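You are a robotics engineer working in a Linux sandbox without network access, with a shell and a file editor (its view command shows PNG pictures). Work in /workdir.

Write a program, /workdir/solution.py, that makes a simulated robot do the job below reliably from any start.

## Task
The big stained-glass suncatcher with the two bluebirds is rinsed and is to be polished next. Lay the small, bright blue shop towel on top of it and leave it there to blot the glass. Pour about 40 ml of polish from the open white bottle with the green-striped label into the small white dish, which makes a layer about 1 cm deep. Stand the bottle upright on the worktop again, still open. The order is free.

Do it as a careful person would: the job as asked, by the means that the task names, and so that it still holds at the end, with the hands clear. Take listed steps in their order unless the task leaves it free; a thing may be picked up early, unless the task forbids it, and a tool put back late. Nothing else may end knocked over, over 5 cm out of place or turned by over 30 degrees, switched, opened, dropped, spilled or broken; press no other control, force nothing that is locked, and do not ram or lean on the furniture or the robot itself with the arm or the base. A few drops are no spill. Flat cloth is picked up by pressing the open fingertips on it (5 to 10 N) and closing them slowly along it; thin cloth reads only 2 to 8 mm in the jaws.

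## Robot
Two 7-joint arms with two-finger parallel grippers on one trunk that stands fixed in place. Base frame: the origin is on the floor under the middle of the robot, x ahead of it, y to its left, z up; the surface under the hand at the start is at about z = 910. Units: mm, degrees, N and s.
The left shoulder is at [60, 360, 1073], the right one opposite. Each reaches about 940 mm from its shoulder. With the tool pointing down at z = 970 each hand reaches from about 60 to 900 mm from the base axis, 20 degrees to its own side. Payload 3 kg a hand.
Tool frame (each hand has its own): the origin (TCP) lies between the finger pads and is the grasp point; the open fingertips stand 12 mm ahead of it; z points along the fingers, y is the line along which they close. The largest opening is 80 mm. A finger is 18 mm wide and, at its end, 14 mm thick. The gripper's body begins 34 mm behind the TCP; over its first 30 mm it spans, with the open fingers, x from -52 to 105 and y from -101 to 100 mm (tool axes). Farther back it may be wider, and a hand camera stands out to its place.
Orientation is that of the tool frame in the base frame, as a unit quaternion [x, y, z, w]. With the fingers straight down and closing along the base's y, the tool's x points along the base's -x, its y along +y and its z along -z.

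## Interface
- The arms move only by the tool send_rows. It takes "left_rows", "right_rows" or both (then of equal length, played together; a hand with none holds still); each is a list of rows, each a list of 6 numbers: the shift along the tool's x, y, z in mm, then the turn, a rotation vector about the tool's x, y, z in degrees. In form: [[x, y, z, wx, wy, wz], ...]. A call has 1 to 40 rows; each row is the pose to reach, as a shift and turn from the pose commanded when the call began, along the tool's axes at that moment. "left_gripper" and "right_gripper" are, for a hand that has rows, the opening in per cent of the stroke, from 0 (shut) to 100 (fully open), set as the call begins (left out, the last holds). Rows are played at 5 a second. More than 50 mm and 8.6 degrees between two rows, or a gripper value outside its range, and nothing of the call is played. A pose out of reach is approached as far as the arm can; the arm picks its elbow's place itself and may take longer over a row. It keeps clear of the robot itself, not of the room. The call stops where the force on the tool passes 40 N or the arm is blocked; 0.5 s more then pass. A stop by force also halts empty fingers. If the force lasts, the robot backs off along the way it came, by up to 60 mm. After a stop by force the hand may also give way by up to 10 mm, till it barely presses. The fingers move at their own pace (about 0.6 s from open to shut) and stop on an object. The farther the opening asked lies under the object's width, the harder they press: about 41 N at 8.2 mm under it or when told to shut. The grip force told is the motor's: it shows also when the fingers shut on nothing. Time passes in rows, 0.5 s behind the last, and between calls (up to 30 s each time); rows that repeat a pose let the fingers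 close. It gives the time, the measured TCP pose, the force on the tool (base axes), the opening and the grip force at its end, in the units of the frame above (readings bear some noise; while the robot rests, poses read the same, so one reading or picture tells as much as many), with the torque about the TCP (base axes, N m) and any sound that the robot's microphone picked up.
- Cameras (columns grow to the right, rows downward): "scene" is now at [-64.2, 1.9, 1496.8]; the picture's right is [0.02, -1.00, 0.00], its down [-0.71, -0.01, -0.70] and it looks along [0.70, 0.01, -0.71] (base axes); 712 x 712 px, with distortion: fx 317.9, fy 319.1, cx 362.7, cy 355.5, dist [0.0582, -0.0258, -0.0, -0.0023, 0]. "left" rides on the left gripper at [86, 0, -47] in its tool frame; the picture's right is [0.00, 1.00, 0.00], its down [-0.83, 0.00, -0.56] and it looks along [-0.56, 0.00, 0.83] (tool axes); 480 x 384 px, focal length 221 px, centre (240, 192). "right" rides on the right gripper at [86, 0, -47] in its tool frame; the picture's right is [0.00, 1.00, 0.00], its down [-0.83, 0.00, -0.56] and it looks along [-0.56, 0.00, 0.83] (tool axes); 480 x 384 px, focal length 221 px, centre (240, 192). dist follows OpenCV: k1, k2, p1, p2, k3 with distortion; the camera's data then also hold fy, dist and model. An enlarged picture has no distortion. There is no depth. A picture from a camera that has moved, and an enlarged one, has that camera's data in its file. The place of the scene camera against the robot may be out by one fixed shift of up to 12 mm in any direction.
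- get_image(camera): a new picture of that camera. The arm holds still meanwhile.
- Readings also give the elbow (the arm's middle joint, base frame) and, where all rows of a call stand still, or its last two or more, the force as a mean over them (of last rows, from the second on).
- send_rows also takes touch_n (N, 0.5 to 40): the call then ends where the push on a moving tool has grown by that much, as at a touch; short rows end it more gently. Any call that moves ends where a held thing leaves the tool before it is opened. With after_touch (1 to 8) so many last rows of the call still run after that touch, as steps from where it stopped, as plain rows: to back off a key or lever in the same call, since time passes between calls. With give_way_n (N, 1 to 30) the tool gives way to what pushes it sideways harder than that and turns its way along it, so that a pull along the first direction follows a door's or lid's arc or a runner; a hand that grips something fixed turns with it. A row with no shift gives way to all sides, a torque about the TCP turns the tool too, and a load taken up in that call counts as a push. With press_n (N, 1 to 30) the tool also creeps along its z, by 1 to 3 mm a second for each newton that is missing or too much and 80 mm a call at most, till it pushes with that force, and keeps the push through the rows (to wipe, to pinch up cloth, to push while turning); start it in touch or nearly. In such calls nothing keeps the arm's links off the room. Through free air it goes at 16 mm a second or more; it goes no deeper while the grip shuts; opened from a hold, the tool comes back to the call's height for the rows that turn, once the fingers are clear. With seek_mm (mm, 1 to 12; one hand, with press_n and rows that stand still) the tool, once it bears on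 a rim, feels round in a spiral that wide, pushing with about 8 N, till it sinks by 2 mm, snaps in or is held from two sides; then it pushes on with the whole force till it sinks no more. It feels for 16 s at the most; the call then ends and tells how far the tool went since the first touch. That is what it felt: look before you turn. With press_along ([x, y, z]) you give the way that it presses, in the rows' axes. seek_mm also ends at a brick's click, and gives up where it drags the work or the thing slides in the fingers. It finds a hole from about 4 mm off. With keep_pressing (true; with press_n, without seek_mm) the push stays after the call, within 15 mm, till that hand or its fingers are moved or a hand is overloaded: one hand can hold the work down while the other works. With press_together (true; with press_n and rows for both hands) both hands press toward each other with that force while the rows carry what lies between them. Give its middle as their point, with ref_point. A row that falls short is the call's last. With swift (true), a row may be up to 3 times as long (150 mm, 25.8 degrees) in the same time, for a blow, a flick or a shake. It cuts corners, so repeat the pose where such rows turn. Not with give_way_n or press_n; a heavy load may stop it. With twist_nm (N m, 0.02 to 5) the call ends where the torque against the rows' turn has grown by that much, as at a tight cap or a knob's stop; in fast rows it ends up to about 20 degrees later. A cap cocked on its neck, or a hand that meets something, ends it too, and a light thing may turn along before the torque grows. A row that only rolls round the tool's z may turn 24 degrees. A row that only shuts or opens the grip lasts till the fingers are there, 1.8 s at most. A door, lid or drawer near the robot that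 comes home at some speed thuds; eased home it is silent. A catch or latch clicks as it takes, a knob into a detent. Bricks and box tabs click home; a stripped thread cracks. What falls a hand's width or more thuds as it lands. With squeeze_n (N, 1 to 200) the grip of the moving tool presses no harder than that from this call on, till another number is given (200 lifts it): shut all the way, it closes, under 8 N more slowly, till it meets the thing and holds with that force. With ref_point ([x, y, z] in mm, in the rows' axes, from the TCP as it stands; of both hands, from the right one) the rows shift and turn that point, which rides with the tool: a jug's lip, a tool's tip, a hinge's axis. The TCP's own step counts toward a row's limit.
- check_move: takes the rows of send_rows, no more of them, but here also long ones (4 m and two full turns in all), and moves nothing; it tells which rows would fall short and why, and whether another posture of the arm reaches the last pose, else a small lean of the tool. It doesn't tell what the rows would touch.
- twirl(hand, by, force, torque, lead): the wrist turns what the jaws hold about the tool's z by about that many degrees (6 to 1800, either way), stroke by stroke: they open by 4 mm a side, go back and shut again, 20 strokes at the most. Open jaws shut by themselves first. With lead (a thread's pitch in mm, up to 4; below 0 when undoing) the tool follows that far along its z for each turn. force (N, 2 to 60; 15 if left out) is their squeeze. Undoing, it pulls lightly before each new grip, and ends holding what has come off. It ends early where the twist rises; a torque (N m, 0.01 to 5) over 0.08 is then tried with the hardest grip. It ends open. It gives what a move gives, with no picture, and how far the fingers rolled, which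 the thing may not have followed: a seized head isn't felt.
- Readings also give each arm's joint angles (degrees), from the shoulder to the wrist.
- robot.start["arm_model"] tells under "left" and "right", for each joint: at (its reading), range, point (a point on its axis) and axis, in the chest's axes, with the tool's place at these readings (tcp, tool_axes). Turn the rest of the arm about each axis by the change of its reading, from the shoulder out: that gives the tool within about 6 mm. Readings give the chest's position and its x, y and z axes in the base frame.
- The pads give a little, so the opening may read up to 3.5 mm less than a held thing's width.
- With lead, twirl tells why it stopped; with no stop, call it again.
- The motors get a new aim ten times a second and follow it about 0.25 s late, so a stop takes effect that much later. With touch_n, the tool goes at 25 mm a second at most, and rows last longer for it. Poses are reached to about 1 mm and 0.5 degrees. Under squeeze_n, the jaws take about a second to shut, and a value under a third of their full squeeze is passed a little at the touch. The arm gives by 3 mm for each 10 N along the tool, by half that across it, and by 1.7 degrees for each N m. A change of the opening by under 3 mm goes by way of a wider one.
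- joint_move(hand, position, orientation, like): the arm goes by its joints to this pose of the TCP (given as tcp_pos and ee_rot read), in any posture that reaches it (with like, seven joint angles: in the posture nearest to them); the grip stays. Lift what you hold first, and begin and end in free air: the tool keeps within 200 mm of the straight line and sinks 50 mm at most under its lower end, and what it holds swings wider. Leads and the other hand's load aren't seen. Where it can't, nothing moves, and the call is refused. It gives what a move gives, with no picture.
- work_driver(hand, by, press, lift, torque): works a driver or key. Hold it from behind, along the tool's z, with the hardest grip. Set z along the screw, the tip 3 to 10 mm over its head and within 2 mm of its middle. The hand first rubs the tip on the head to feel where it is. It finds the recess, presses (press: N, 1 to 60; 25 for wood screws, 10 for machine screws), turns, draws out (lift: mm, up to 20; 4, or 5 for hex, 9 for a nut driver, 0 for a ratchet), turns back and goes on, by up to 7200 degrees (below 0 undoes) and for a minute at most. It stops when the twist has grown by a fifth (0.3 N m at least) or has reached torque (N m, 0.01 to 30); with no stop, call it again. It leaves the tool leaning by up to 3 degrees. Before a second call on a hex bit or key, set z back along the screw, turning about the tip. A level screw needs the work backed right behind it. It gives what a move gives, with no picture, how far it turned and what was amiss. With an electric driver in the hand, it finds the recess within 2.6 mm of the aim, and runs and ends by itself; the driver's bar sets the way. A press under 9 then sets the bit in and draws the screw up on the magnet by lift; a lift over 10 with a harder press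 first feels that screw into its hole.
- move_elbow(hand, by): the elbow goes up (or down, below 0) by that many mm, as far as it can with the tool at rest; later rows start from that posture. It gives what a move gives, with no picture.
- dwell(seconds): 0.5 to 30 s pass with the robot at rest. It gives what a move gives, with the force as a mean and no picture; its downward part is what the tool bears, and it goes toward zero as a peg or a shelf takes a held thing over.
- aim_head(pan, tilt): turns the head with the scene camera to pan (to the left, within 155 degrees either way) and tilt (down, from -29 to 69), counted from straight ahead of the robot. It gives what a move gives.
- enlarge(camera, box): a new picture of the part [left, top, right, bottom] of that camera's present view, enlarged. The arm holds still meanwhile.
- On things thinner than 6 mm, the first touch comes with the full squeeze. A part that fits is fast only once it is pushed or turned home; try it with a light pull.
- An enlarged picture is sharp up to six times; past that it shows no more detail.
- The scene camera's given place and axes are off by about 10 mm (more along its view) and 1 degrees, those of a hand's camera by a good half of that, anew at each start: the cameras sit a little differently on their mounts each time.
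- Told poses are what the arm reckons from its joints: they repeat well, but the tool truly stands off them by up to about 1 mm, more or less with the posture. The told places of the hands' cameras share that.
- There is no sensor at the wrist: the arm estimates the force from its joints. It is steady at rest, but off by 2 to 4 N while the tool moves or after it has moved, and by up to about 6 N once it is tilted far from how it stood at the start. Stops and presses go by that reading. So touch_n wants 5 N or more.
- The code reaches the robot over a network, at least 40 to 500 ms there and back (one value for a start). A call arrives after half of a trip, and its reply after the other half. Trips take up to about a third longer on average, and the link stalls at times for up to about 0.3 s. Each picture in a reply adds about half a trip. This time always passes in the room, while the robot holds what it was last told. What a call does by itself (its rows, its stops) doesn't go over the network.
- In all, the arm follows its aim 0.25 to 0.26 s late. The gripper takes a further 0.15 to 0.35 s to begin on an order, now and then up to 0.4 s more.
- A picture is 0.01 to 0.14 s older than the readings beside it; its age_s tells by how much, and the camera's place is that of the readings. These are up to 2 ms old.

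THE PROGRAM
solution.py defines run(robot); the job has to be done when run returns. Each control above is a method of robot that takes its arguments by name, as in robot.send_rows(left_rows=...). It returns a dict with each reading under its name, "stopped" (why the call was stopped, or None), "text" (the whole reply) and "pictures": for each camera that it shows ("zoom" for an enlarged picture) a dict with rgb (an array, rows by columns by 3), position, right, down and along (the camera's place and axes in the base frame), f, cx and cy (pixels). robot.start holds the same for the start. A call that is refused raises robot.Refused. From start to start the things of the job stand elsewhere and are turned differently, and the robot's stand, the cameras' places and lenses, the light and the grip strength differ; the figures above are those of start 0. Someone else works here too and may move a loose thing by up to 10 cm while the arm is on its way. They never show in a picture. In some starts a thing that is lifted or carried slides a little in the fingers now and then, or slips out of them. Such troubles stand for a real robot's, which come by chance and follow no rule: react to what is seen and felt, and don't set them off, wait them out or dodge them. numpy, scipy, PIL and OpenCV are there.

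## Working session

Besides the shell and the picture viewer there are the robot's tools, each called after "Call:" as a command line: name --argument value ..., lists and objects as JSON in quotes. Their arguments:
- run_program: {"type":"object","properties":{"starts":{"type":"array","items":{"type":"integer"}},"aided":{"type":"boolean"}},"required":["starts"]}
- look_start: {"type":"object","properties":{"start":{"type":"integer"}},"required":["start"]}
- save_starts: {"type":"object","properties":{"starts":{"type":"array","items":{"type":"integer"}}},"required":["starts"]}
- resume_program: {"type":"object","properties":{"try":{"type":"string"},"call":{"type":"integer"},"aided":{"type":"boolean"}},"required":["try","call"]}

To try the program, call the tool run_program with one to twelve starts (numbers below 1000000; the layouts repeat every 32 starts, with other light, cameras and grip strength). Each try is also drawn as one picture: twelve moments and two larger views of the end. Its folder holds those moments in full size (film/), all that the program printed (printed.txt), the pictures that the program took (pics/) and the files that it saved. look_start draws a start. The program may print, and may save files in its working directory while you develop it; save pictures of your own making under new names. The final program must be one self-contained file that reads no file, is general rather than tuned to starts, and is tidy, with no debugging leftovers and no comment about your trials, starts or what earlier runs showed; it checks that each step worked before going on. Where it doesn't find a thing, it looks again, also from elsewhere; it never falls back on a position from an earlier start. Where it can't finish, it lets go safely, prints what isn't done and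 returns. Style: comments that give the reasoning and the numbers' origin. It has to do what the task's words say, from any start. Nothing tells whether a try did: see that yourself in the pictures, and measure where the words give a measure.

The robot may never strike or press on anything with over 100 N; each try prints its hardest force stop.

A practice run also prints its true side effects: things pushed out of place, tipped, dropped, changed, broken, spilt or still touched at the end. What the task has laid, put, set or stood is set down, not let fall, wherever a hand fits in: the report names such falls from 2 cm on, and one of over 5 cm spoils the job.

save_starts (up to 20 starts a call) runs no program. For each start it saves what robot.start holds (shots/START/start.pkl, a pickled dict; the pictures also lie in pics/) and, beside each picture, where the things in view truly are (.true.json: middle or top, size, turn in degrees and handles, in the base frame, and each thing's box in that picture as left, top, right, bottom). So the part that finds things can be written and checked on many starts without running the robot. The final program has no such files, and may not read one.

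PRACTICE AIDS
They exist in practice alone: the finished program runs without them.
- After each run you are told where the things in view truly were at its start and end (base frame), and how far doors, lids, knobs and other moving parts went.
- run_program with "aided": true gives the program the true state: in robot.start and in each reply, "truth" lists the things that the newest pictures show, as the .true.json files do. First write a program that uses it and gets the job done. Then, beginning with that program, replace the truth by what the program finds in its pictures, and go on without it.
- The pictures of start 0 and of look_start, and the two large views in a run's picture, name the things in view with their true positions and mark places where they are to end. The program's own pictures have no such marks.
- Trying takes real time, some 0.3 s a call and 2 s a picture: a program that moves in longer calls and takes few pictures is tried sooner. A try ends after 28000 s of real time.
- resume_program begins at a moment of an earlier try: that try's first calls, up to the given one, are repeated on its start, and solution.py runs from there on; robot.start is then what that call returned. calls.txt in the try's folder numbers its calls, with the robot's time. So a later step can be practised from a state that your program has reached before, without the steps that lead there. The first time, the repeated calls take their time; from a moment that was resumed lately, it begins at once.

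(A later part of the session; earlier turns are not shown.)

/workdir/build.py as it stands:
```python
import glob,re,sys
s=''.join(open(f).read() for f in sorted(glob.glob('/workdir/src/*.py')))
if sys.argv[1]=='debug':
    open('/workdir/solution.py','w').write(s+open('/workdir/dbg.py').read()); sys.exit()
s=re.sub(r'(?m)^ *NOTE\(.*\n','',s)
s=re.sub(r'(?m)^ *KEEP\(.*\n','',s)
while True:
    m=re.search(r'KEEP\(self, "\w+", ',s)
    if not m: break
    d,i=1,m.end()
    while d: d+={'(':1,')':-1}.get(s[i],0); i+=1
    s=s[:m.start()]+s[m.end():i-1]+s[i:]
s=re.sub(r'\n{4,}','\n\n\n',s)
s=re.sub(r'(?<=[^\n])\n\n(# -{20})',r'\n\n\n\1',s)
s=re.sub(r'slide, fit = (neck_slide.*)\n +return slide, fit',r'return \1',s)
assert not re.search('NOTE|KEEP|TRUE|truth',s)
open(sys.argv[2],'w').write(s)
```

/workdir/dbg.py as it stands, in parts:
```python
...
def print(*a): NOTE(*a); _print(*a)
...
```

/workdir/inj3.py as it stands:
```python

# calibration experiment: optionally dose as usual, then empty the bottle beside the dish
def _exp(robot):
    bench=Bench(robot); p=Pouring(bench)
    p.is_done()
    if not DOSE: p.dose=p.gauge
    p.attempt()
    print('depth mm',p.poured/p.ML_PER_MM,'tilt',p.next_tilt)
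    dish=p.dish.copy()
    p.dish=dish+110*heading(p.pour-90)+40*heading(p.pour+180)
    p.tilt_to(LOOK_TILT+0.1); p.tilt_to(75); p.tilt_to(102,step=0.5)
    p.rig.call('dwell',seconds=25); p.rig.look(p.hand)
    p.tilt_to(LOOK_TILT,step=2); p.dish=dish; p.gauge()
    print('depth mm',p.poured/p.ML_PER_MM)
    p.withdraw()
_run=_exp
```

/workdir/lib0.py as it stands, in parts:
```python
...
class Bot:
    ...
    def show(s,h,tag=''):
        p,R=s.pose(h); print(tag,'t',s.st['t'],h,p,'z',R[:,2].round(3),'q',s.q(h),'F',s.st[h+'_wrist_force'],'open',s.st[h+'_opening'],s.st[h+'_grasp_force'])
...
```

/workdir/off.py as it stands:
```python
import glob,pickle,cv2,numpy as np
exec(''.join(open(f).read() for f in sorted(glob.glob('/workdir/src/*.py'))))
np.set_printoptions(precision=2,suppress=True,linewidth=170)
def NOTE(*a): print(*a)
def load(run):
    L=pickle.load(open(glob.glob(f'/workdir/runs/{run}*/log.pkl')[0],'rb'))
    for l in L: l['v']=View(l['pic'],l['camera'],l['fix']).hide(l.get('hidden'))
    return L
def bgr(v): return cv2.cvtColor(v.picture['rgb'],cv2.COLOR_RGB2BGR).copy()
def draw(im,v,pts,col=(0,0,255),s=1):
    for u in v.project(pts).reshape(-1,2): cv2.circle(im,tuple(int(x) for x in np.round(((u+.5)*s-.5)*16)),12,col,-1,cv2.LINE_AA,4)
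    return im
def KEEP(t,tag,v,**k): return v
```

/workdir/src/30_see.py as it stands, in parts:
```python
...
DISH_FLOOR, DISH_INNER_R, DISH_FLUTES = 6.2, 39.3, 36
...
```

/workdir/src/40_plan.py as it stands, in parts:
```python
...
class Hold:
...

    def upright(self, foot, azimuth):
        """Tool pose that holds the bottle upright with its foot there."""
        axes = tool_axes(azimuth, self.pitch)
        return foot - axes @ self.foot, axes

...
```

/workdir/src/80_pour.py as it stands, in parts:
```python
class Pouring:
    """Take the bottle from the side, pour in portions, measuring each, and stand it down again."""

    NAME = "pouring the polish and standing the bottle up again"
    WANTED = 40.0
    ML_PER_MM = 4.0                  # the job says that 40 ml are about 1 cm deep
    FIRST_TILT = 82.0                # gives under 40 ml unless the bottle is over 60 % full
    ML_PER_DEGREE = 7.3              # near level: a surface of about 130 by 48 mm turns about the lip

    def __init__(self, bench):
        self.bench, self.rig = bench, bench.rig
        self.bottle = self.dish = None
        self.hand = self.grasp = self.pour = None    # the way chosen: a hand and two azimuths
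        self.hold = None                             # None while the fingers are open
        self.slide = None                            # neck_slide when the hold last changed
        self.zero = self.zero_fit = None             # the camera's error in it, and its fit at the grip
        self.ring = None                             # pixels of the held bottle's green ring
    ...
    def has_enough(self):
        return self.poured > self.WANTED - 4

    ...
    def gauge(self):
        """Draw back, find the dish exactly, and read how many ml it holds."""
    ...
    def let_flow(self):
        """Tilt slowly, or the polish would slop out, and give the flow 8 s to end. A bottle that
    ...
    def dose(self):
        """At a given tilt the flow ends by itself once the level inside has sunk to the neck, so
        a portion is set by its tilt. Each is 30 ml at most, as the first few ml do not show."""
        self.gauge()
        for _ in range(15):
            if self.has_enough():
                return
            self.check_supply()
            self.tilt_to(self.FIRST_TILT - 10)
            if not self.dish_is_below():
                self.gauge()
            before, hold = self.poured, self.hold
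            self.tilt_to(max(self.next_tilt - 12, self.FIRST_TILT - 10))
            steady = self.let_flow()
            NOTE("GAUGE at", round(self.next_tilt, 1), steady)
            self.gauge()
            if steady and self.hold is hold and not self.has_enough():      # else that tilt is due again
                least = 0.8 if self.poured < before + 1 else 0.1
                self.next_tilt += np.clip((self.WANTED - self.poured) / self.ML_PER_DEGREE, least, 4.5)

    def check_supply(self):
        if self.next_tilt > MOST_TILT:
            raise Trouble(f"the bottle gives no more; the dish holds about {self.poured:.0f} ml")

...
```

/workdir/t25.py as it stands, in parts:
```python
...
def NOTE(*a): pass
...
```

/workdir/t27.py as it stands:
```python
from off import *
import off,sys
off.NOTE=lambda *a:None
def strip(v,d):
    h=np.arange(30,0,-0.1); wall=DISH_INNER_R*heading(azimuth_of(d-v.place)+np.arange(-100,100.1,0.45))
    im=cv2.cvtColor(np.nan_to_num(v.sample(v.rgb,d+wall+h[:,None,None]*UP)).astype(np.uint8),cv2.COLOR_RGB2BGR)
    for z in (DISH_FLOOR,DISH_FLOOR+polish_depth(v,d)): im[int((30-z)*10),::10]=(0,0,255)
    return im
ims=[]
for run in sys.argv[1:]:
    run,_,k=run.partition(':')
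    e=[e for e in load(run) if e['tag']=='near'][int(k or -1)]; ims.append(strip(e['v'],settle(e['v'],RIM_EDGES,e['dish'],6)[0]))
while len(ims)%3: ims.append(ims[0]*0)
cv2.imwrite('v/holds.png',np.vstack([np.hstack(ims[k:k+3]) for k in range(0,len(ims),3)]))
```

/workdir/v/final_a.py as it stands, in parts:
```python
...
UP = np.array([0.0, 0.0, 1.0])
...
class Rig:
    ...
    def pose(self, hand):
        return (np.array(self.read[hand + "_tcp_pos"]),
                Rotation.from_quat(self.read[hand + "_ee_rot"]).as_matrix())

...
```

```bash
cd /workdir && cat > t48.py <<'E'
from off import *
import os,re
R=[]
for d in sorted(glob.glob('runs/02[458]*')+glob.glob('runs/03[02]*')):
    if not os.path.exists(d+'/log.pkl'): continue
    L=pickle.load(open(d+'/log.pkl','rb'))
    N=open(d+'/notes.txt').read().split('\n')
    g=[float(x.split()[1]) for x in N if re.match(r'GAUGE [\d.]+$',x)]
    at=[x.split()[2:] for x in N if x.startswith('GAUGE at')]
    if len(g)!=sum(l['tag']=='near' for l in L): continue
    out=[];k=0;last=None;j=0;t0=None
    for l in L:
        if l['tag']=='ring':
            ax=Rotation.from_quat(l['read'][l['camera']+'_ee_rot']).as_matrix()
            p=np.degrees(np.arctan2(-ax[2,2],ax[2,0]))-15
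            if last is None or abs(p-last)>0.3: t0=l['read']['t']
            last=p; t1=l['read']['t']
        if l['tag']=='near':
            if last is not None and j<len(at): out.append((float(at[j][0]),last,t1-t0,g[k]/4)); j+=1
            last=None;k+=1
    print(d[5:],' | '.join('%.1f %.2f %.0fs %.1f'%o for o in out), 'slid' if any('slid in' in x for x in N) else '')
    if len(out)>=2 and out[-2][3]>2 and not any('slid in' in x for x in N): R.append(out[-2]+out[-1])
R=np.array(R); 
for i in (0,1):
    x=R[:,4+i]-R[:,i]; y=R[:,7]-R[:,3]; print('slope',y.sum()/x.sum(),'sd',np.std(y-x*y.sum()/x.sum()),np.polyfit(x,y,1))
E
python t48.py
```

```text
024_start51 82.0 82.14 9s 0.0 | 82.0 82.04 9s 0.0 | 86.5 86.73 9s 4.2 | 89.8 90.04 9s 10.0 slid
024_start53 82.0 82.02 8s 0.0 | 86.5 86.62 8s 3.7 | 90.1 89.98 8s 9.1 
024_start56 82.0 81.92 8s 0.0 | 86.5 86.20 8s 3.3 | 90.3 90.56 10s 11.7 
024_start60 82.0 82.31 8s 0.0 | 82.0 83.57 8s 0.0 | 86.5 87.94 8s 2.6 | 90.7 92.07 8s 8.9 | 91.4 93.10 8s 10.3 
024_start61 82.0 82.07 8s 0.0 | 86.5 86.50 8s 4.3 | 89.8 89.95 9s 10.9 slid
024_start77 82.0 81.97 9s 0.0 | 82.0 83.74 10s 0.0 | 82.0 82.34 9s 0.0 | 86.5 86.17 8s 4.1 | 89.9 89.86 9s 10.1 slid
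025_start100 82.0 82.68 8s 0.0 | 86.5 86.89 9s 5.2 | 89.1 89.55 8s 9.6 
025_start101 82.0 81.67 8s 0.6 | 86.5 86.27 9s 5.9 | 88.7 88.71 8s 9.2 
025_start102 82.0 82.23 9s 0.2 | 86.5 86.44 9s 4.7 | 89.4 89.19 9s 9.9 
025_start105 82.0 81.94 9s 0.2 | 86.5 86.62 9s 5.8 | 88.8 88.83 9s 9.7 
025_start107 82.0 81.92 8s 0.6 | 86.5 86.34 9s 5.8 | 88.8 89.06 9s 11.0 
025_start111 82.0 82.09 9s 0.0 | 86.5 86.20 9s 4.4 | 89.6 89.68 9s 10.4 
025_start113 82.0 82.02 9s 0.2 | 86.5 86.25 8s 4.9 | 89.3 89.27 8s 10.2 
025_start114 82.0 82.07 10s 0.4 | 86.5 86.25 8s 5.3 | 89.1 89.21 9s 10.0 
025_start116 82.0 81.94 8s 0.1 | 86.5 86.33 8s 5.5 | 89.0 88.90 8s 9.9 
025_start118 82.0 82.22 8s 0.6 | 86.5 86.30 9s 4.9 | 89.3 89.49 9s 10.7 
025_start96 82.0 81.99 8s 0.0 | 86.5 86.47 8s 5.7 | 88.9 88.91 8s 9.9 
025_start98 82.0 81.92 9s 0.2 | 86.5 86.39 9s 3.3 | 90.2 90.29 9s 11.1 slid
028_start132 82.0 81.86 9s 0.0 | 86.5 86.64 9s 6.2 | 88.6 88.87 9s 9.6 
028_start144 82.0 82.15 10s 0.3 | 86.5 86.53 10s 3.5 | 90.1 90.11 10s 10.6 
028_start61 82.0 81.79 8s 0.0 | 86.5 86.75 9s 5.7 | 88.9 89.01 8s 9.1 
028_start77 82.0 81.92 10s 0.0 | 86.5 86.37 9s 3.5 | 90.1 89.98 9s 10.9 slid
032_start45 82.0 82.29 9s 0.0 | 86.5 86.67 9s 4.8 | 89.3 89.57 8s 9.9 
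slope 1.823157894736843 sd 0.6406279736923244 [ 2.04 -0.57]
slope 1.725845447726177 sd 0.47136886222232 [ 2.13 -1.12]
```

```bash
cd /workdir && python - <<'E'
def sub(f,a,b):
    s=open(f).read(); assert s.count(a)==1,(f,a,s.count(a)); open(f,'w').write(s.replace(a,b))
f='src/80_pour.py'
sub(f,'''    ML_PER_MM = 4.0                  # the job says that 40 ml are about 1 cm deep
    FIRST_TILT = 82.0                # gives under 40 ml unless the bottle is over 60 % full
    ML_PER_DEGREE = 7.3              # near level: a surface of about 130 by 48 mm turns about the lip
''','''    ML_PER_MM = 5.0                  # the dish is 80 mm wide inside, so the job's "about 1 cm" is 8 mm
    FIRST_TILT = 82.0                # gives under 40 ml unless the bottle is over two thirds full
    ML_PER_DEGREE = 9.0              # near level, a surface of 130 by 48 mm turns about the lip, 83 mm off
''')
sub(f,'''        a portion is set by its tilt. Each is 30 ml at most, as the first few ml do not show."""''',
'''        a portion is set by its tilt. Each step could at most give what is still missing."""''')
sub(f,'''np.clip((self.WANTED - self.poured) / self.ML_PER_DEGREE, least, 4.5)''','''max((self.WANTED - self.poured) / self.ML_PER_DEGREE, least)''')
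E
sed -i 's/p.dish=dish+110\*heading(p.pour-90)+40\*heading(p.pour+180)/p.dish=dish+110*heading(p.pour+90)/' inj3.py && python build.py debug && cat inj3.py >> solution.py && echo "DOSE=True" >> solution.py
```

```text
(no output)
```

Call:
run_program --starts '[56,42,163,53]' --aided true

```text
start 56: the program ran to its end; ended at 359 s after 247 calls; force stops 0; side effects: spilled 57 ml or g; something was spilt; picture: runs/034_start56/film.png
truly, at the start (base frame, mm): shop towel middle [911.0, -64.0, 919.0], its own corners [[841.0, 14.0, 916.0], [846.0, -148.0, 922.0], [984.0, -127.0, 937.0], [981.0, 10.0, 925.0]], 82% lying open; bluebird suncatcher middle [713.0, -282.0, 923.0], turned -88.0 degrees; polish bottle middle [498.0, 129.0, 984.0], turned -107.0 degrees; polish dish middle [414.0, 428.0, 933.0], turned 8.0 degrees; granite worktop top [630.0, 522.0, 910.0], turned -90.0 degrees; fresh paper towel middle [877.0, -200.0, 1393.0], its own corners [[858.0, -87.0, 1289.0], [858.0, -313.0, 1289.0], [945.0, -313.0, 1446.0], [945.0, -87.0, 1446.0]], 42% lying open; mixer tap spout middle [752.0, -475.0, 1188.0], turned to 0.0 degrees (shut 0.0, open 60.0); polish bottle cap middle [400.0, -50.0, 918.0], turned -90.0 degrees; stained paper towel middle [685.0, 45.0, 911.0], its own corners [[543.0, 155.0, 910.0], [549.0, -72.0, 911.0], [827.0, -65.0, 912.0], [821.0, 162.0, 911.0]], 100% lying open; stained paper towel middle [690.0, 282.0, 911.0], its own corners [[554.0, 399.0, 910.0], [548.0, 172.0, 910.0], [826.0, 164.0, 911.0], [832.0, 392.0, 910.0]], 100% lying open; heart suncatcher middle [593.0, 470.0, 912.0], turned -82.0 degrees
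truly, at the end (base frame, mm): shop towel middle [911.0, -64.0, 919.0], its own corners [[841.0, 14.0, 916.0], [846.0, -148.0, 922.0], [984.0, -127.0, 937.0], [981.0, 10.0, 925.0]], 82% lying open; bluebird suncatcher middle [713.0, -282.0, 923.0], turned -88.0 degrees; polish bottle middle [498.0, 129.0, 984.0], turned -106.0 degrees; polish dish middle [414.0, 428.0, 933.0], turned 8.0 degrees; granite worktop top [630.0, 522.0, 910.0], turned -90.0 degrees; stained paper towel middle [690.0, 282.0, 911.0], its own corners [[554.0, 400.0, 910.0], [548.0, 172.0, 910.0], [826.0, 164.0, 911.0], [832.0, 392.0, 910.0]], 100% lying open; stained paper towel middle [685.0, 45.0, 911.0], its own corners [[543.0, 155.0, 910.0], [549.0, -72.0, 911.0], [827.0, -65.0, 912.0], [821.0, 162.0, 911.0]], 100% lying open; heart suncatcher middle [593.0, 470.0, 912.0], turned -82.0 degrees; mixer tap spout middle [752.0, -475.0, 1188.0], turned to 0.0 degrees (shut 0.0, open 60.0); patina bottle cap middle [935.0, 164.0, 1053.0], turned -100.0 degrees; polish bottle cap middle [400.0, -50.0, 918.0], turned -90.0 degrees
truly, parts that move: mixer tap spout turns from 0 (shut) to 60 (open) degrees: 0 at the start, 0 to 0 on the way, 0 at the end; towel unit drawer slides from 0 (shut) to 475 (open) mm: 0 at the start, 0 to 0 on the way, 0 at the end; supply unit drawer slides from 0 (shut) to 475 (open) mm: 0 at the start, 0 to 0 on the way, 0 at the end; top tool unit drawer slides from 0 (shut) to 475 (open) mm: 0 at the start, 0 to 0 on the way, 0 at the end
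depth mm 9.499999999999948 tilt 88.94444444444449
depth mm 9.09999999999995
plan 0.75 left -120.0 -120.0 | 0.0 | at 82.0 True | 0.0 | at 86.4 True | 23.0 | at 88.3 True | 34.5 | at 88.9 True | 47.5 | 45.5

start 42: the program ran to its end; ended at 266 s after 194 calls; force stops 0; side effects: spilled 64 ml or g; something was spilt; picture: runs/034_start42/film.png
truly, at the start (base frame, mm): shop towel middle [861.0, -14.0, 919.0], its own corners [[791.0, 64.0, 916.0], [796.0, -98.0, 922.0], [934.0, -77.0, 937.0], [931.0, 60.0, 925.0]], 82% lying open; bluebird suncatcher middle [663.0, -232.0, 923.0], turned -88.0 degrees; polish bottle middle [303.0, 65.0, 984.0], turned -89.0 degrees; polish dish middle [339.0, 350.0, 933.0], turned 31.0 degrees; granite worktop top [580.0, 572.0, 910.0], turned -90.0 degrees; fresh paper towel middle [827.0, -150.0, 1393.0], its own corners [[809.0, -37.0, 1289.0], [808.0, -263.0, 1289.0], [895.0, -263.0, 1446.0], [895.0, -37.0, 1446.0]], 42% lying open; stained paper towel middle [635.0, 95.0, 911.0], its own corners [[493.0, 205.0, 910.0], [499.0, -22.0, 911.0], [777.0, -15.0, 912.0], [771.0, 212.0, 911.0]], 100% lying open; polish bottle cap middle [350.0, 0.0, 918.0], turned -90.0 degrees; mixer tap spout middle [702.0, -425.0, 1188.0], turned to 0.0 degrees (shut 0.0, open 60.0); stained paper towel middle [640.0, 332.0, 911.0], its own corners [[504.0, 450.0, 910.0], [498.0, 222.0, 910.0], [776.0, 214.0, 911.0], [782.0, 442.0, 910.0]], 100% lying open; heart suncatcher middle [543.0, 520.0, 912.0], turned -82.0 degrees
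truly, at the end (base frame, mm): shop towel middle [861.0, -14.0, 919.0], its own corners [[791.0, 64.0, 916.0], [796.0, -98.0, 922.0], [934.0, -77.0, 937.0], [931.0, 60.0, 925.0]], 82% lying open; bluebird suncatcher middle [663.0, -232.0, 923.0], turned -88.0 degrees; polish bottle middle [303.0, 64.0, 984.0], turned -88.0 degrees; polish dish middle [339.0, 350.0, 933.0], turned 31.0 degrees; granite worktop top [580.0, 572.0, 910.0], turned -90.0 degrees; polish bottle cap middle [350.0, 0.0, 918.0], turned -90.0 degrees; stained paper towel middle [635.0, 95.0, 911.0], its own corners [[493.0, 205.0, 910.0], [499.0, -22.0, 911.0], [777.0, -15.0, 912.0], [771.0, 212.0, 911.0]], 100% lying open
truly, parts that move: mixer tap spout turns from 0 (shut) to 60 (open) degrees: 0 at the start, 0 to 0 on the way, 0 at the end; towel unit drawer slides from 0 (shut) to 475 (open) mm: 0 at the start, 0 to 0 on the way, 0 at the end; supply unit drawer slides from 0 (shut) to 475 (open) mm: 0 at the start, 0 to 0 on the way, 0 at the end
depth mm 8.399999999999952 tilt 88.05555555555557
depth mm 8.499999999999952
plan 0.87 right 150.0 150.0  | 0.0 | at 82.0 True | 0.0 | at 86.4 True | 25.5 | at 88.1 True | 42.0 | 42.5

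start 163: the program ran to its end; ended at 298 s after 160 calls; force stops 0; side effects: spilled 71 ml or g; something was spilt; picture: runs/034_start163/film.png
truly, at the start (base frame, mm): shop towel middle [861.0, -14.0, 919.0], its own corners [[791.0, 64.0, 916.0], [796.0, -98.0, 922.0], [934.0, -76.0, 937.0], [931.0, 60.0, 925.0]], 82% lying open; bluebird suncatcher middle [663.0, -232.0, 923.0], turned -88.0 degrees; polish bottle middle [325.0, 225.0, 984.0], turned -62.0 degrees; polish dish middle [367.0, 356.0, 933.0], turned 80.0 degrees; granite worktop top [580.0, 573.0, 910.0], turned -90.0 degrees; heart suncatcher middle [543.0, 520.0, 912.0], turned -82.0 degrees; polish bottle cap middle [350.0, 0.0, 918.0], turned -90.0 degrees; stained paper towel middle [640.0, 332.0, 911.0], its own corners [[504.0, 450.0, 910.0], [498.0, 222.0, 910.0], [776.0, 214.0, 911.0], [782.0, 442.0, 910.0]], 100% lying open; star suncatcher middle [697.0, 523.0, 912.0], turned -76.0 degrees; stained paper towel middle [635.0, 95.0, 911.0], its own corners [[493.0, 205.0, 910.0], [499.0, -22.0, 911.0], [777.0, -15.0, 912.0], [771.0, 212.0, 911.0]], 100% lying open; leaf suncatcher middle [569.0, 635.0, 912.0], turned -96.0 degrees; fresh paper towel middle [827.0, -150.0, 1393.0], its own corners [[809.0, -37.0, 1289.0], [808.0, -263.0, 1289.0], [895.0, -263.0, 1446.0], [895.0, -37.0, 1446.0]], 42% lying open; flower suncatcher middle [721.0, 648.0, 912.0], turned -110.0 degrees; diamond suncatcher middle [923.0, 280.0, 1434.0], turned -90.0 degrees; patina dish middle [865.0, 455.0, 933.0], turned -90.0 degrees; patina bottle cap middle [885.0, 193.0, 1053.0], turned -100.0 degrees
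truly, at the end (base frame, mm): shop towel middle [861.0, -14.0, 919.0], its own corners [[791.0, 64.0, 916.0], [796.0, -98.0, 922.0], [934.0, -76.0, 937.0], [931.0, 60.0, 925.0]], 82% lying open; bluebird suncatcher middle [663.0, -232.0, 923.0], turned -88.0 degrees; polish bottle middle [326.0, 226.0, 984.0], turned -61.0 degrees; polish dish middle [367.0, 356.0, 933.0], turned 80.0 degrees; granite worktop top [580.0, 573.0, 910.0], turned -90.0 degrees; polish bottle cap middle [350.0, 0.0, 918.0], turned -90.0 degrees; stained paper towel middle [635.0, 95.0, 911.0], its own corners [[493.0, 205.0, 910.0], [499.0, -22.0, 911.0], [777.0, -15.0, 912.0], [771.0, 212.0, 911.0]], 100% lying open; stained paper towel middle [640.0, 332.0, 911.0], its own corners [[504.0, 450.0, 910.0], [498.0, 222.0, 910.0], [776.0, 214.0, 911.0], [782.0, 442.0, 910.0]], 100% lying open
truly, parts that move: mixer tap spout turns from 0 (shut) to 60 (open) degrees: 0 at the start, 0 to 0 on the way, 0 at the end; towel unit drawer slides from 0 (shut) to 475 (open) mm: 0 at the start, 0 to 0 on the way, 0 at the end; supply unit drawer slides from 0 (shut) to 475 (open) mm: 0 at the start, 0 to 0 on the way, 0 at the end
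depth mm 7.599999999999954 tilt 87.61111111111114
depth mm 7.699999999999955
plan 0.81 right 135.0 135.0  | 1.0 | at 82.0 True | 0.5 | at 86.4 True | 29.0 | at 87.6 True | 38.0 | 38.5

start 53: the program ran to its end; ended at 311 s after 233 calls; force stops 0; side effects: spilled 53 ml or g; spilled 10 ml, which were soaked up; something was spilt; picture: runs/034_start53/film.png
truly, at the start (base frame, mm): shop towel middle [911.0, -14.0, 919.0], its own corners [[841.0, 64.0, 916.0], [846.0, -98.0, 922.0], [984.0, -76.0, 937.0], [981.0, 60.0, 925.0]], 82% lying open; bluebird suncatcher middle [713.0, -232.0, 923.0], turned -88.0 degrees; polish bottle middle [486.0, -10.0, 984.0], turned 54.0 degrees; polish dish middle [461.0, 360.0, 933.0], turned 136.0 degrees; granite worktop top [629.0, 573.0, 910.0], turned -90.0 degrees; stained paper towel middle [690.0, 332.0, 911.0], its own corners [[554.0, 450.0, 910.0], [548.0, 222.0, 910.0], [826.0, 214.0, 911.0], [832.0, 442.0, 910.0]], 100% lying open; stained paper towel middle [685.0, 95.0, 911.0], its own corners [[543.0, 205.0, 910.0], [549.0, -22.0, 911.0], [827.0, -15.0, 912.0], [821.0, 212.0, 911.0]], 100% lying open; polish bottle cap middle [400.0, 0.0, 918.0], turned -90.0 degrees; heart suncatcher middle [593.0, 520.0, 912.0], turned -82.0 degrees; mixer tap spout middle [752.0, -425.0, 1188.0], turned to 0.0 degrees (shut 0.0, open 60.0); patina bottle cap middle [935.0, 298.0, 1053.0], turned -100.0 degrees; fresh paper towel middle [877.0, -150.0, 1393.0], its own corners [[859.0, -37.0, 1289.0], [858.0, -263.0, 1289.0], [945.0, -263.0, 1446.0], [945.0, -37.0, 1446.0]], 42% lying open; star suncatcher middle [747.0, 523.0, 912.0], turned -76.0 degrees
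truly, at the end (base frame, mm): shop towel middle [911.0, -14.0, 919.0], its own corners [[841.0, 64.0, 916.0], [846.0, -98.0, 922.0], [984.0, -76.0, 937.0], [981.0, 60.0, 925.0]], 82% lying open; bluebird suncatcher middle [713.0, -232.0, 923.0], turned -88.0 degrees; polish bottle middle [487.0, -9.0, 984.0], turned 54.0 degrees; polish dish middle [461.0, 360.0, 933.0], turned 136.0 degrees; granite worktop top [629.0, 573.0, 910.0], turned -90.0 degrees; polish bottle cap middle [400.0, 0.0, 918.0], turned -90.0 degrees; stained paper towel middle [685.0, 95.0, 911.0], its own corners [[543.0, 205.0, 910.0], [549.0, -22.0, 911.0], [827.0, -15.0, 912.0], [821.0, 212.0, 911.0]], 100% lying open; fresh paper towel middle [877.0, -150.0, 1393.0], its own corners [[859.0, -37.0, 1289.0], [858.0, -263.0, 1289.0], [945.0, -263.0, 1446.0], [945.0, -37.0, 1446.0]], 42% lying open; bottle cap middle [536.0, -758.0, 939.0], turned -152.0 degrees; mixer tap spout middle [752.0, -425.0, 1188.0], turned to 0.0 degrees (shut 0.0, open 60.0); towel unit drawer middle [514.0, 80.0, 788.0], slid to 0.0 (shut 0.0, open 475.0); stained paper towel middle [690.0, 332.0, 911.0], its own corners [[554.0, 450.0, 910.0], [548.0, 222.0, 910.0], [826.0, 214.0, 911.0], [832.0, 442.0, 910.0]], 100% lying open
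truly, parts that move: mixer tap spout turns from 0 (shut) to 60 (open) degrees: 0 at the start, 0 to 0 on the way, 0 at the end; towel unit drawer slides from 0 (shut) to 475 (open) mm: 0 at the start, 0 to 0 on the way, 0 at the end; supply unit drawer slides from 0 (shut) to 475 (open) mm: 0 at the start, 0 to 0 on the way, 0 at the end
depth mm 7.999999999999955 tilt 88.3888888888889
depth mm 8.399999999999952
plan 1.0 left -120.0 -120.0  | 0.0 | at 82.0 True | 0.0 | at 86.4 True | 22.5 | at 88.4 True | 40.0 | 42.0
```

```bash
cd /workdir && python t27.py 034_start56:1 034_start56:2 034_start56:3 034_start56:4 034_start56:5 034_start53:3  034_start163:1 034_start163:2 034_start163:3 034_start42:1 034_start42:2 034_start42:3; for s in 56 163 42; do grep -E "^(GAUGE|slide|fix|ring)" runs/034_start$s/notes.txt | tr '\n' ';' | sed 's/ring //g'; echo; done; sed -i "s#runs/02\[458\]\*'#runs/034*'#; s#runs/03\[02\]\*#runs/032*#; s#g\[k\]/4#g[k]/5#" t48.py; python t48.py
```

```text
fix right [ 6.5  2.  -9.4 -0.2  0.1 -0.1] [-1.5 -7.4 12.3  0.6  0.4 -0.3];fix left [-6.6  3.6 -3.5 -0.2 -0.2  0.2] [-1.6 -5.7 11.2  0.7  0.5 -0. ];slide [-0.1 -1.1  0.5] 0.91 50.0 true mid up/fwd -0.6 0.2 tilt 0 vs 0.4;slide [-0.3 -1.4  0.4] 0.9 50.0 true mid up/fwd -1.0 0.2 tilt 1 vs 0.2;slide [-0.5 -1.1 -0.8] 0.92 50.0 true mid up/fwd -0.8 0.0 tilt 1 vs 0.2;slide [-0.5 -1.3  0. ] 0.91 50.0 true mid up/fwd -0.3 0.3 tilt 1 vs 0.2;slide [-0.4 -1.6  0.4] 0.9 50.0 true mid up/fwd -0.3 0.2 tilt 0 vs 0.5;slide [-0.1 -1.3  1. ] 0.89 50.0 true mid up/fwd -1.0 -0.1 tilt 1 vs 0.3;slide [-0.4 -1.3 -0.1] 0.88 49.8 true mid up/fwd -1.0 0.3 tilt 1 vs 0.3;slide [-0.1 -1.8  0.3] 0.89 49.8 true mid up/fwd -0.3 -0.8 tilt 0 vs 0.5;slide [ 0.1 -1.5  0.6] 0.89 49.8 true mid up/fwd -1.0 -0.2 tilt 30 vs 30.1;GAUGE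 0.0;1.0;0.99;1.0;1.0;0.99;0.99;1.0;0.99;0.99;0.99;GAUGE at 82.0 True;slide [-0.2 -1.1  0.2] 0.88 49.8 true mid up/fwd -0.7 0.3 tilt 30 vs 30.4;GAUGE 0.0;1.0;1.0;1.0;0.97;0.99;1.0;1.0;1.0;1.0;0.99;GAUGE at 86.4 True;slide [-0.4 -1.5 -0.5] 0.87 49.8 true mid up/fwd -0.6 -0.7 tilt 30 vs 30.2;GAUGE 23.0;0.99;1.0;0.99;0.98;1.0;0.99;1.0;1.0;1.0;0.99;GAUGE at 88.3 True;slide [-0.4 -1.1  0.3] 0.88 49.8 true mid up/fwd -0.6 0.7 tilt 29 vs 30.0;GAUGE 34.5;0.99;0.99;0.99;0.96;0.99;1.0;0.99;0.99;0.99;0.99;GAUGE at 88.9 True;slide [-0.1 -1.3  0.2] 0.89 49.8 true mid up/fwd -1.0 0.2 tilt 29 vs 29.9;GAUGE 47.5;slide [-0.3 -1.6 -0.1] 0.88 49.6 true mid up/fwd -1.1 -0.1 tilt 29 vs 30.2;GAUGE 45.5;slide [-0.3 -1.3 -0.2] 0.84 49.6 true mid up/fwd -0.3 0.3 tilt 1 vs 0.4;slide [-0.  -1.3 -0.1] 0.83 49.6 true mid up/fwd -0.8 0.4 tilt 1 vs 0.2;slide [-0.3 -1.7  0.2] 0.9 49.6 true mid up/fwd -0.1 -0.1 tilt 1 vs 0.1;slide [-0.3 -1.2  0.1] 0.9 49.6 true mid up/fwd -0.4 1.0 tilt 1 vs 0.6;slide [-0.4 -1.4 -0.7] 0.91 49.6 true mid up/fwd -0.5 0.5 tilt 1 vs 0.2;slide [-0.2 -1.6 -0.2] 0.92 49.6 true mid up/fwd 0.0 0.3 tilt 1 vs 0.1;slide [-0.2 -1.4 -0. ] 0.92 49.6 true mid up/fwd -0.6 0.3 tilt 0 vs 0.5;
fix right [ 0.3 -0.5  7.4 -0.3 -0.3 -0.3] [-5.8 -6.8 12.2 -0.6 -0.6  0.7];slide [-0.2 -1.1  0.7] 0.82 50.4 true mid up/fwd -0.7 -0.9 tilt 0 vs 0.1;slide [ 0.1 -1.2  0.7] 0.8 50.0 true mid up/fwd -0.4 -0.7 tilt 0 vs 0.5;slide [-0.  -1.   0.8] 0.8 50.0 true mid up/fwd -1.0 -0.6 tilt 0 vs 0.3;slide [ 0.4 -1.1  0.2] 0.83 50.0 true mid up/fwd -0.1 -0.2 tilt 0 vs 0.3;slide [ 0.2 -1.4  1. ] 0.81 50.0 true mid up/fwd 0.3 -0.5 tilt 30 vs 29.6;GAUGE 1.0;0.99;1.0;0.99;0.99;1.0;1.0;1.0;1.0;GAUGE at 82.0 True;slide [-0.  -1.5  0.9] 0.81 50.0 true mid up/fwd -0.1 -0.8 tilt 30 vs 30.1;GAUGE 0.5;0.99;1.0;0.99;0.99;1.0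;1.0;1.0;1.0;GAUGE at 86.4 True;slide [ 0.1 -1.5  1. ] 0.81 50.0 true mid up/fwd -0.5 -0.3 tilt 30 vs 30.0;GAUGE 29.0;0.99;1.0;0.99;0.99;1.0;1.0;1.0;1.0;GAUGE at 87.6 True;slide [ 0.1 -1.7  1.1] 0.8 50.0 true mid up/fwd -0.3 -0.8 tilt 30 vs 30.2;GAUGE 38.0;slide [ 0.1 -1.9  3.5] 0.73 49.7 true mid up/fwd -0.2 -0.8 tilt 30 vs 30.3;GAUGE 38.5;slide [-0.3 -1.4  0.9] 0.74 49.7 true mid up/fwd -1.2 -0.5 tilt 3 vs 3.0;slide [-0.2 -1.9  1.1] 0.73 49.7 true mid up/fwd -1.2 -1.3 tilt 0 vs 0.4;slide [-0. -2.  1.] 0.74 49.7 true mid up/fwd -0.2 -0.8 tilt 0 vs 0.2;
fix right [-0.3  7.1  2.4 -0.1  0.3 -0.2] [ 5.2  5.5 -4.  -0.1  0.4  0.9];slide [-0.7  1.5  0.3] 0.82 51.4 true mid up/fwd -0.1 0.6 tilt 1 vs 0.3;slide [-0.9  1.3  0.3] 0.83 51.4 true mid up/fwd 0.1 1.0 tilt 1 vs 0.2;slide [-0.7  1.7  0.2] 0.82 51.4 true mid up/fwd 0.1 0.5 tilt 1 vs 0.3;slide [-0.7  1.7  0. ] 0.83 51.4 true mid up/fwd -0.3 0.8 tilt 1 vs 0.4;slide [-0.9  1.7 -0.1] 0.79 51.4 true mid up/fwd 0.2 0.7 tilt 1 vs 0.3;slide [-1.3  1.3  0.2] 0.82 51.4 true mid up/fwd -0.4 0.5 tilt 1 vs 0.2;slide [-0.6  1.4  0.1] 0.78 51.4 true mid up/fwd -0.2 0.9 tilt 30 vs 30.1;GAUGE 0.0;0.99;0.99;0.99;0.99;0.99;0.99;0.99;0.99;0.99;1.0;1.0;GAUGE at 82.0 True;slide [-0.5  1.3 -0.2] 0.79 51.4 true mid up/fwd 0.3 0.6 tilt 30 vs 30.0;GAUGE 0.0;0.99;0.99;0.99;0.99;0.99;1.0;1.0;0.99;0.99;1.0;0.99;GAUGE at 86.4 True;slide [-0.6  1.7 -0.3] 0.78 51.4 true mid up/fwd 0.3 1.0 tilt 30 vs 29.9;GAUGE 25.5;0.98;0.99;0.99;0.99;1.0;1.0;0.99;0.99;1.0;1.0;1.0;GAUGE at 88.1 True;slide [-0.6  1.3 -0.2] 0.78 51.4 true mid up/fwd 0.4 0.6 tilt 30 vs 30.2;GAUGE 42.0;slide [-0.7  1.2 -0.2] 0.76 51.1 true mid up/fwd 0.0 1.1 tilt 30 vs 29.8;GAUGE 42.5;slide [-0.8  1.5 -0.4] 0.83 51.1 true mid up/fwd -0.3 0.9 tilt 1 vs 0.2;slide [-0.7  0.9 -0.2] 0.79 51.1 true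 mid up/fwd -0.4 0.5 tilt 1 vs 0.3;slide [-1.   1.4 -0.1] 0.81 51.1 true mid up/fwd -0.3 1.1 tilt 1 vs 0.3;slide [-0.9  1.3  0.2] 0.81 51.1 true mid up/fwd 0.4 0.9 tilt 0 vs 0.2;slide [-0.7  1.4  0. ] 0.82 51.1 true mid up/fwd -0.2 1.3 tilt 1 vs 0.4;
032_start45 82.0 82.29 9s 0.0 | 86.5 86.67 9s 3.8 | 89.3 89.57 8s 7.9 
034_start163 82.0 82.15 8s 0.1 | 86.4 86.56 8s 5.8 | 87.6 87.36 8s 7.6 
034_start42 82.0 82.10 9s 0.0 | 86.4 86.53 9s 5.1 | 88.1 88.09 9s 8.4 
034_start53 82.0 82.31 8s 0.0 | 86.4 86.12 8s 4.5 | 88.4 88.36 8s 8.0 
034_start56 82.0 81.78 10s 0.0 | 86.4 86.56 10s 4.6 | 88.3 88.22 10s 6.9 | 88.9 89.32 10s 9.5 
slope 1.8409638554216905 sd 0.8509751325099781 [0.87 1.61]
slope 1.775949432747866 sd 0.6642653815164886 [0.97 1.38]
```

View /workdir/v/holds.png

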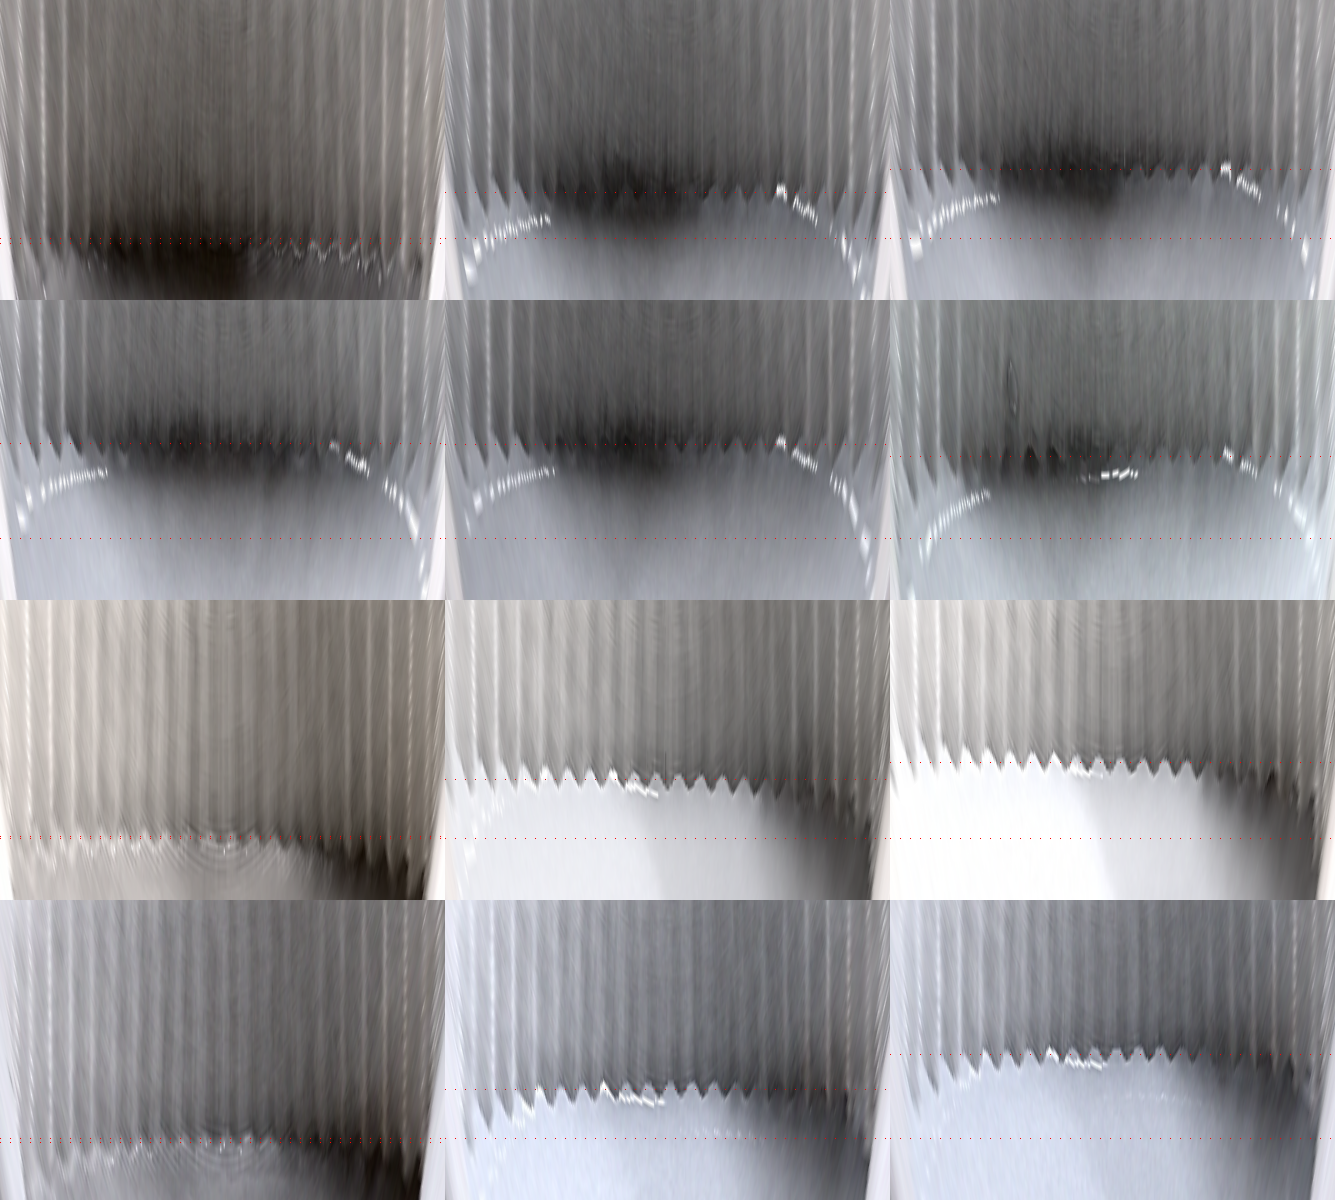

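```bash
cd /workdir && python - <<'E'
def sub(f,a,b):
    s=open(f).read(); assert s.count(a)==1,(f,a,s.count(a)); open(f,'w').write(s.replace(a,b))
f='src/80_pour.py'
sub(f,'''    ML_PER_MM = 5.0                  # the dish is 80 mm wide inside, so the job's "about 1 cm" is 8 mm
    FIRST_TILT = 82.0                # gives under 40 ml unless the bottle is over two thirds full
    ML_PER_DEGREE = 9.0              # near level, a surface of 130 by 48 mm turns about the lip, 83 mm off
''','''    ML_PER_MM = np.pi * DISH_INNER_R ** 2 / 1000     # so the job's "about 1 cm" is 8.2 mm
    FIRST_TILT = 82.0                # gives under 40 ml unless the bottle is over two thirds full
    ML_PER_DEGREE = 8.7              # near level, a surface of 130 by 48 mm turns about the lip, 80 mm off
''')
sub(f,'return self.poured > self.WANTED - 4','return self.poured > self.WANTED - 3         # a smaller rest is within the reading\'s scatter')
s=open(f).read()
a=s.index('            steady = self.let_flow()'); b=s.index('    def check_supply')
s=s[:a]+'''            steady = self.let_flow()
            # The arm may end half a degree off, which is 4 ml, so the next step counts from here.
            reached = self.hold.tilt(self.rig.pose(self.hand)[1])
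            NOTE("GAUGE at", round(reached, 1), steady)
            self.gauge()
            if steady and self.hold is hold and not self.has_enough():      # else that tilt is due again
                least = 0.8 if self.poured < before + 1 else 0.0
                self.next_tilt = reached + max((self.WANTED - self.poured) / self.ML_PER_DEGREE, least)

'''+s[b:]
open(f,'w').write(s)
sub('src/40_plan.py','''    def upright(self, foot''','''    def tilt(self, axes):
        """Of the bottle, when the tool has these axes."""
        return np.degrees(np.arccos(UP @ axes @ self.axis))

    def upright(self, foot''')
E
python build.py debug; sed -n '/def gauge/,/def put_back/p' src/80_pour.py
```

```text
    def gauge(self):
        """Draw back, find the dish exactly, and read how many ml it holds."""
        for retries in (1, 0):
            self.tilt_to(LOOK_TILT)
            self.rig.call("dwell", seconds=2.0)      # for the ripples to die
            if not self.holds_firmly() and retries:
                self.tilt_to(0)
                self.secure()
            else:
                break
        view = KEEP(self, "gauge", self.look())
        self.ring = ring_pixels(view)
        seen = self.sight_dish(view, self.dish, 130)
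        if seen is None:
            raise Trouble("the dish is not in sight")
        near = KEEP(self, "near", self.rig.close_up(view, outline(seen, DISH_R + 8, DISH_H)))
        rim, fit = settle(near, RIM_EDGES, seen, 4)
        self.follow_dish(rim if fit > 0.25 else seen)
        self.poured = max(polish_depth(near, self.dish), 0) * self.ML_PER_MM
        NOTE("GAUGE", round(self.poured, 1))

    def ring_stays(self):
        """Whether the ring is where the last picture had it. A quarter of its pixels change when
        the bottle turns by about a degree."""
        before, self.ring = self.ring, ring_pixels(KEEP(self, "ring", self.look()))
        NOTE("ring", round((self.ring & before).sum() / (before.sum() + 1), 2))
        return (self.ring & before).sum() > 0.75 * before.sum()

    def let_flow(self):
        """Tilt slowly, or the polish would slop out, and give the flow 8 s to end. A bottle that
        has turned in the fingers might give far too much, so this then breaks off (False)."""
        end = np.inf
        while self.ring_stays():
            if self.rig.read["t"] > end:
                return True
            if self.tilt < self.next_tilt:
                self.tilt_to(min(self.tilt + 4, self.next_tilt), step=0.7)
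                end = self.rig.read["t"] + 8 if self.tilt == self.next_tilt else np.inf
            else:
                self.rig.call("dwell", seconds=0.6)
        return False

    def dose(self):
        """At a given tilt the flow ends by itself once the level inside has sunk to the neck, so
        a portion is set by its tilt. Each step could at most give what is still missing."""
        self.gauge()
        for _ in range(15):
            if self.has_enough():
                return
            self.check_supply()
            self.tilt_to(self.FIRST_TILT - 10)
            if not self.dish_is_below():
                self.gauge()
            before, hold = self.poured, self.hold
            self.tilt_to(max(self.next_tilt - 12, self.FIRST_TILT - 10))
            steady = self.let_flow()
            # The arm may end half a degree off, which is 4 ml, so the next step counts from here.
            reached = self.hold.tilt(self.rig.pose(self.hand)[1])
            NOTE("GAUGE at", round(reached, 1), steady)
            self.gauge()
            if steady and self.hold is hold and not self.has_enough():      # else that tilt is due again
                least = 0.8 if self.poured < before + 1 else 0.0
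                self.next_tilt = reached + max((self.WANTED - self.poured) / self.ML_PER_DEGREE, least)

    def check_supply(self):
        if self.next_tilt > MOST_TILT:
            raise Trouble(f"the bottle gives no more; the dish holds about {self.poured:.0f} ml")

    # ---- putting it back

    def put_back(self):
```

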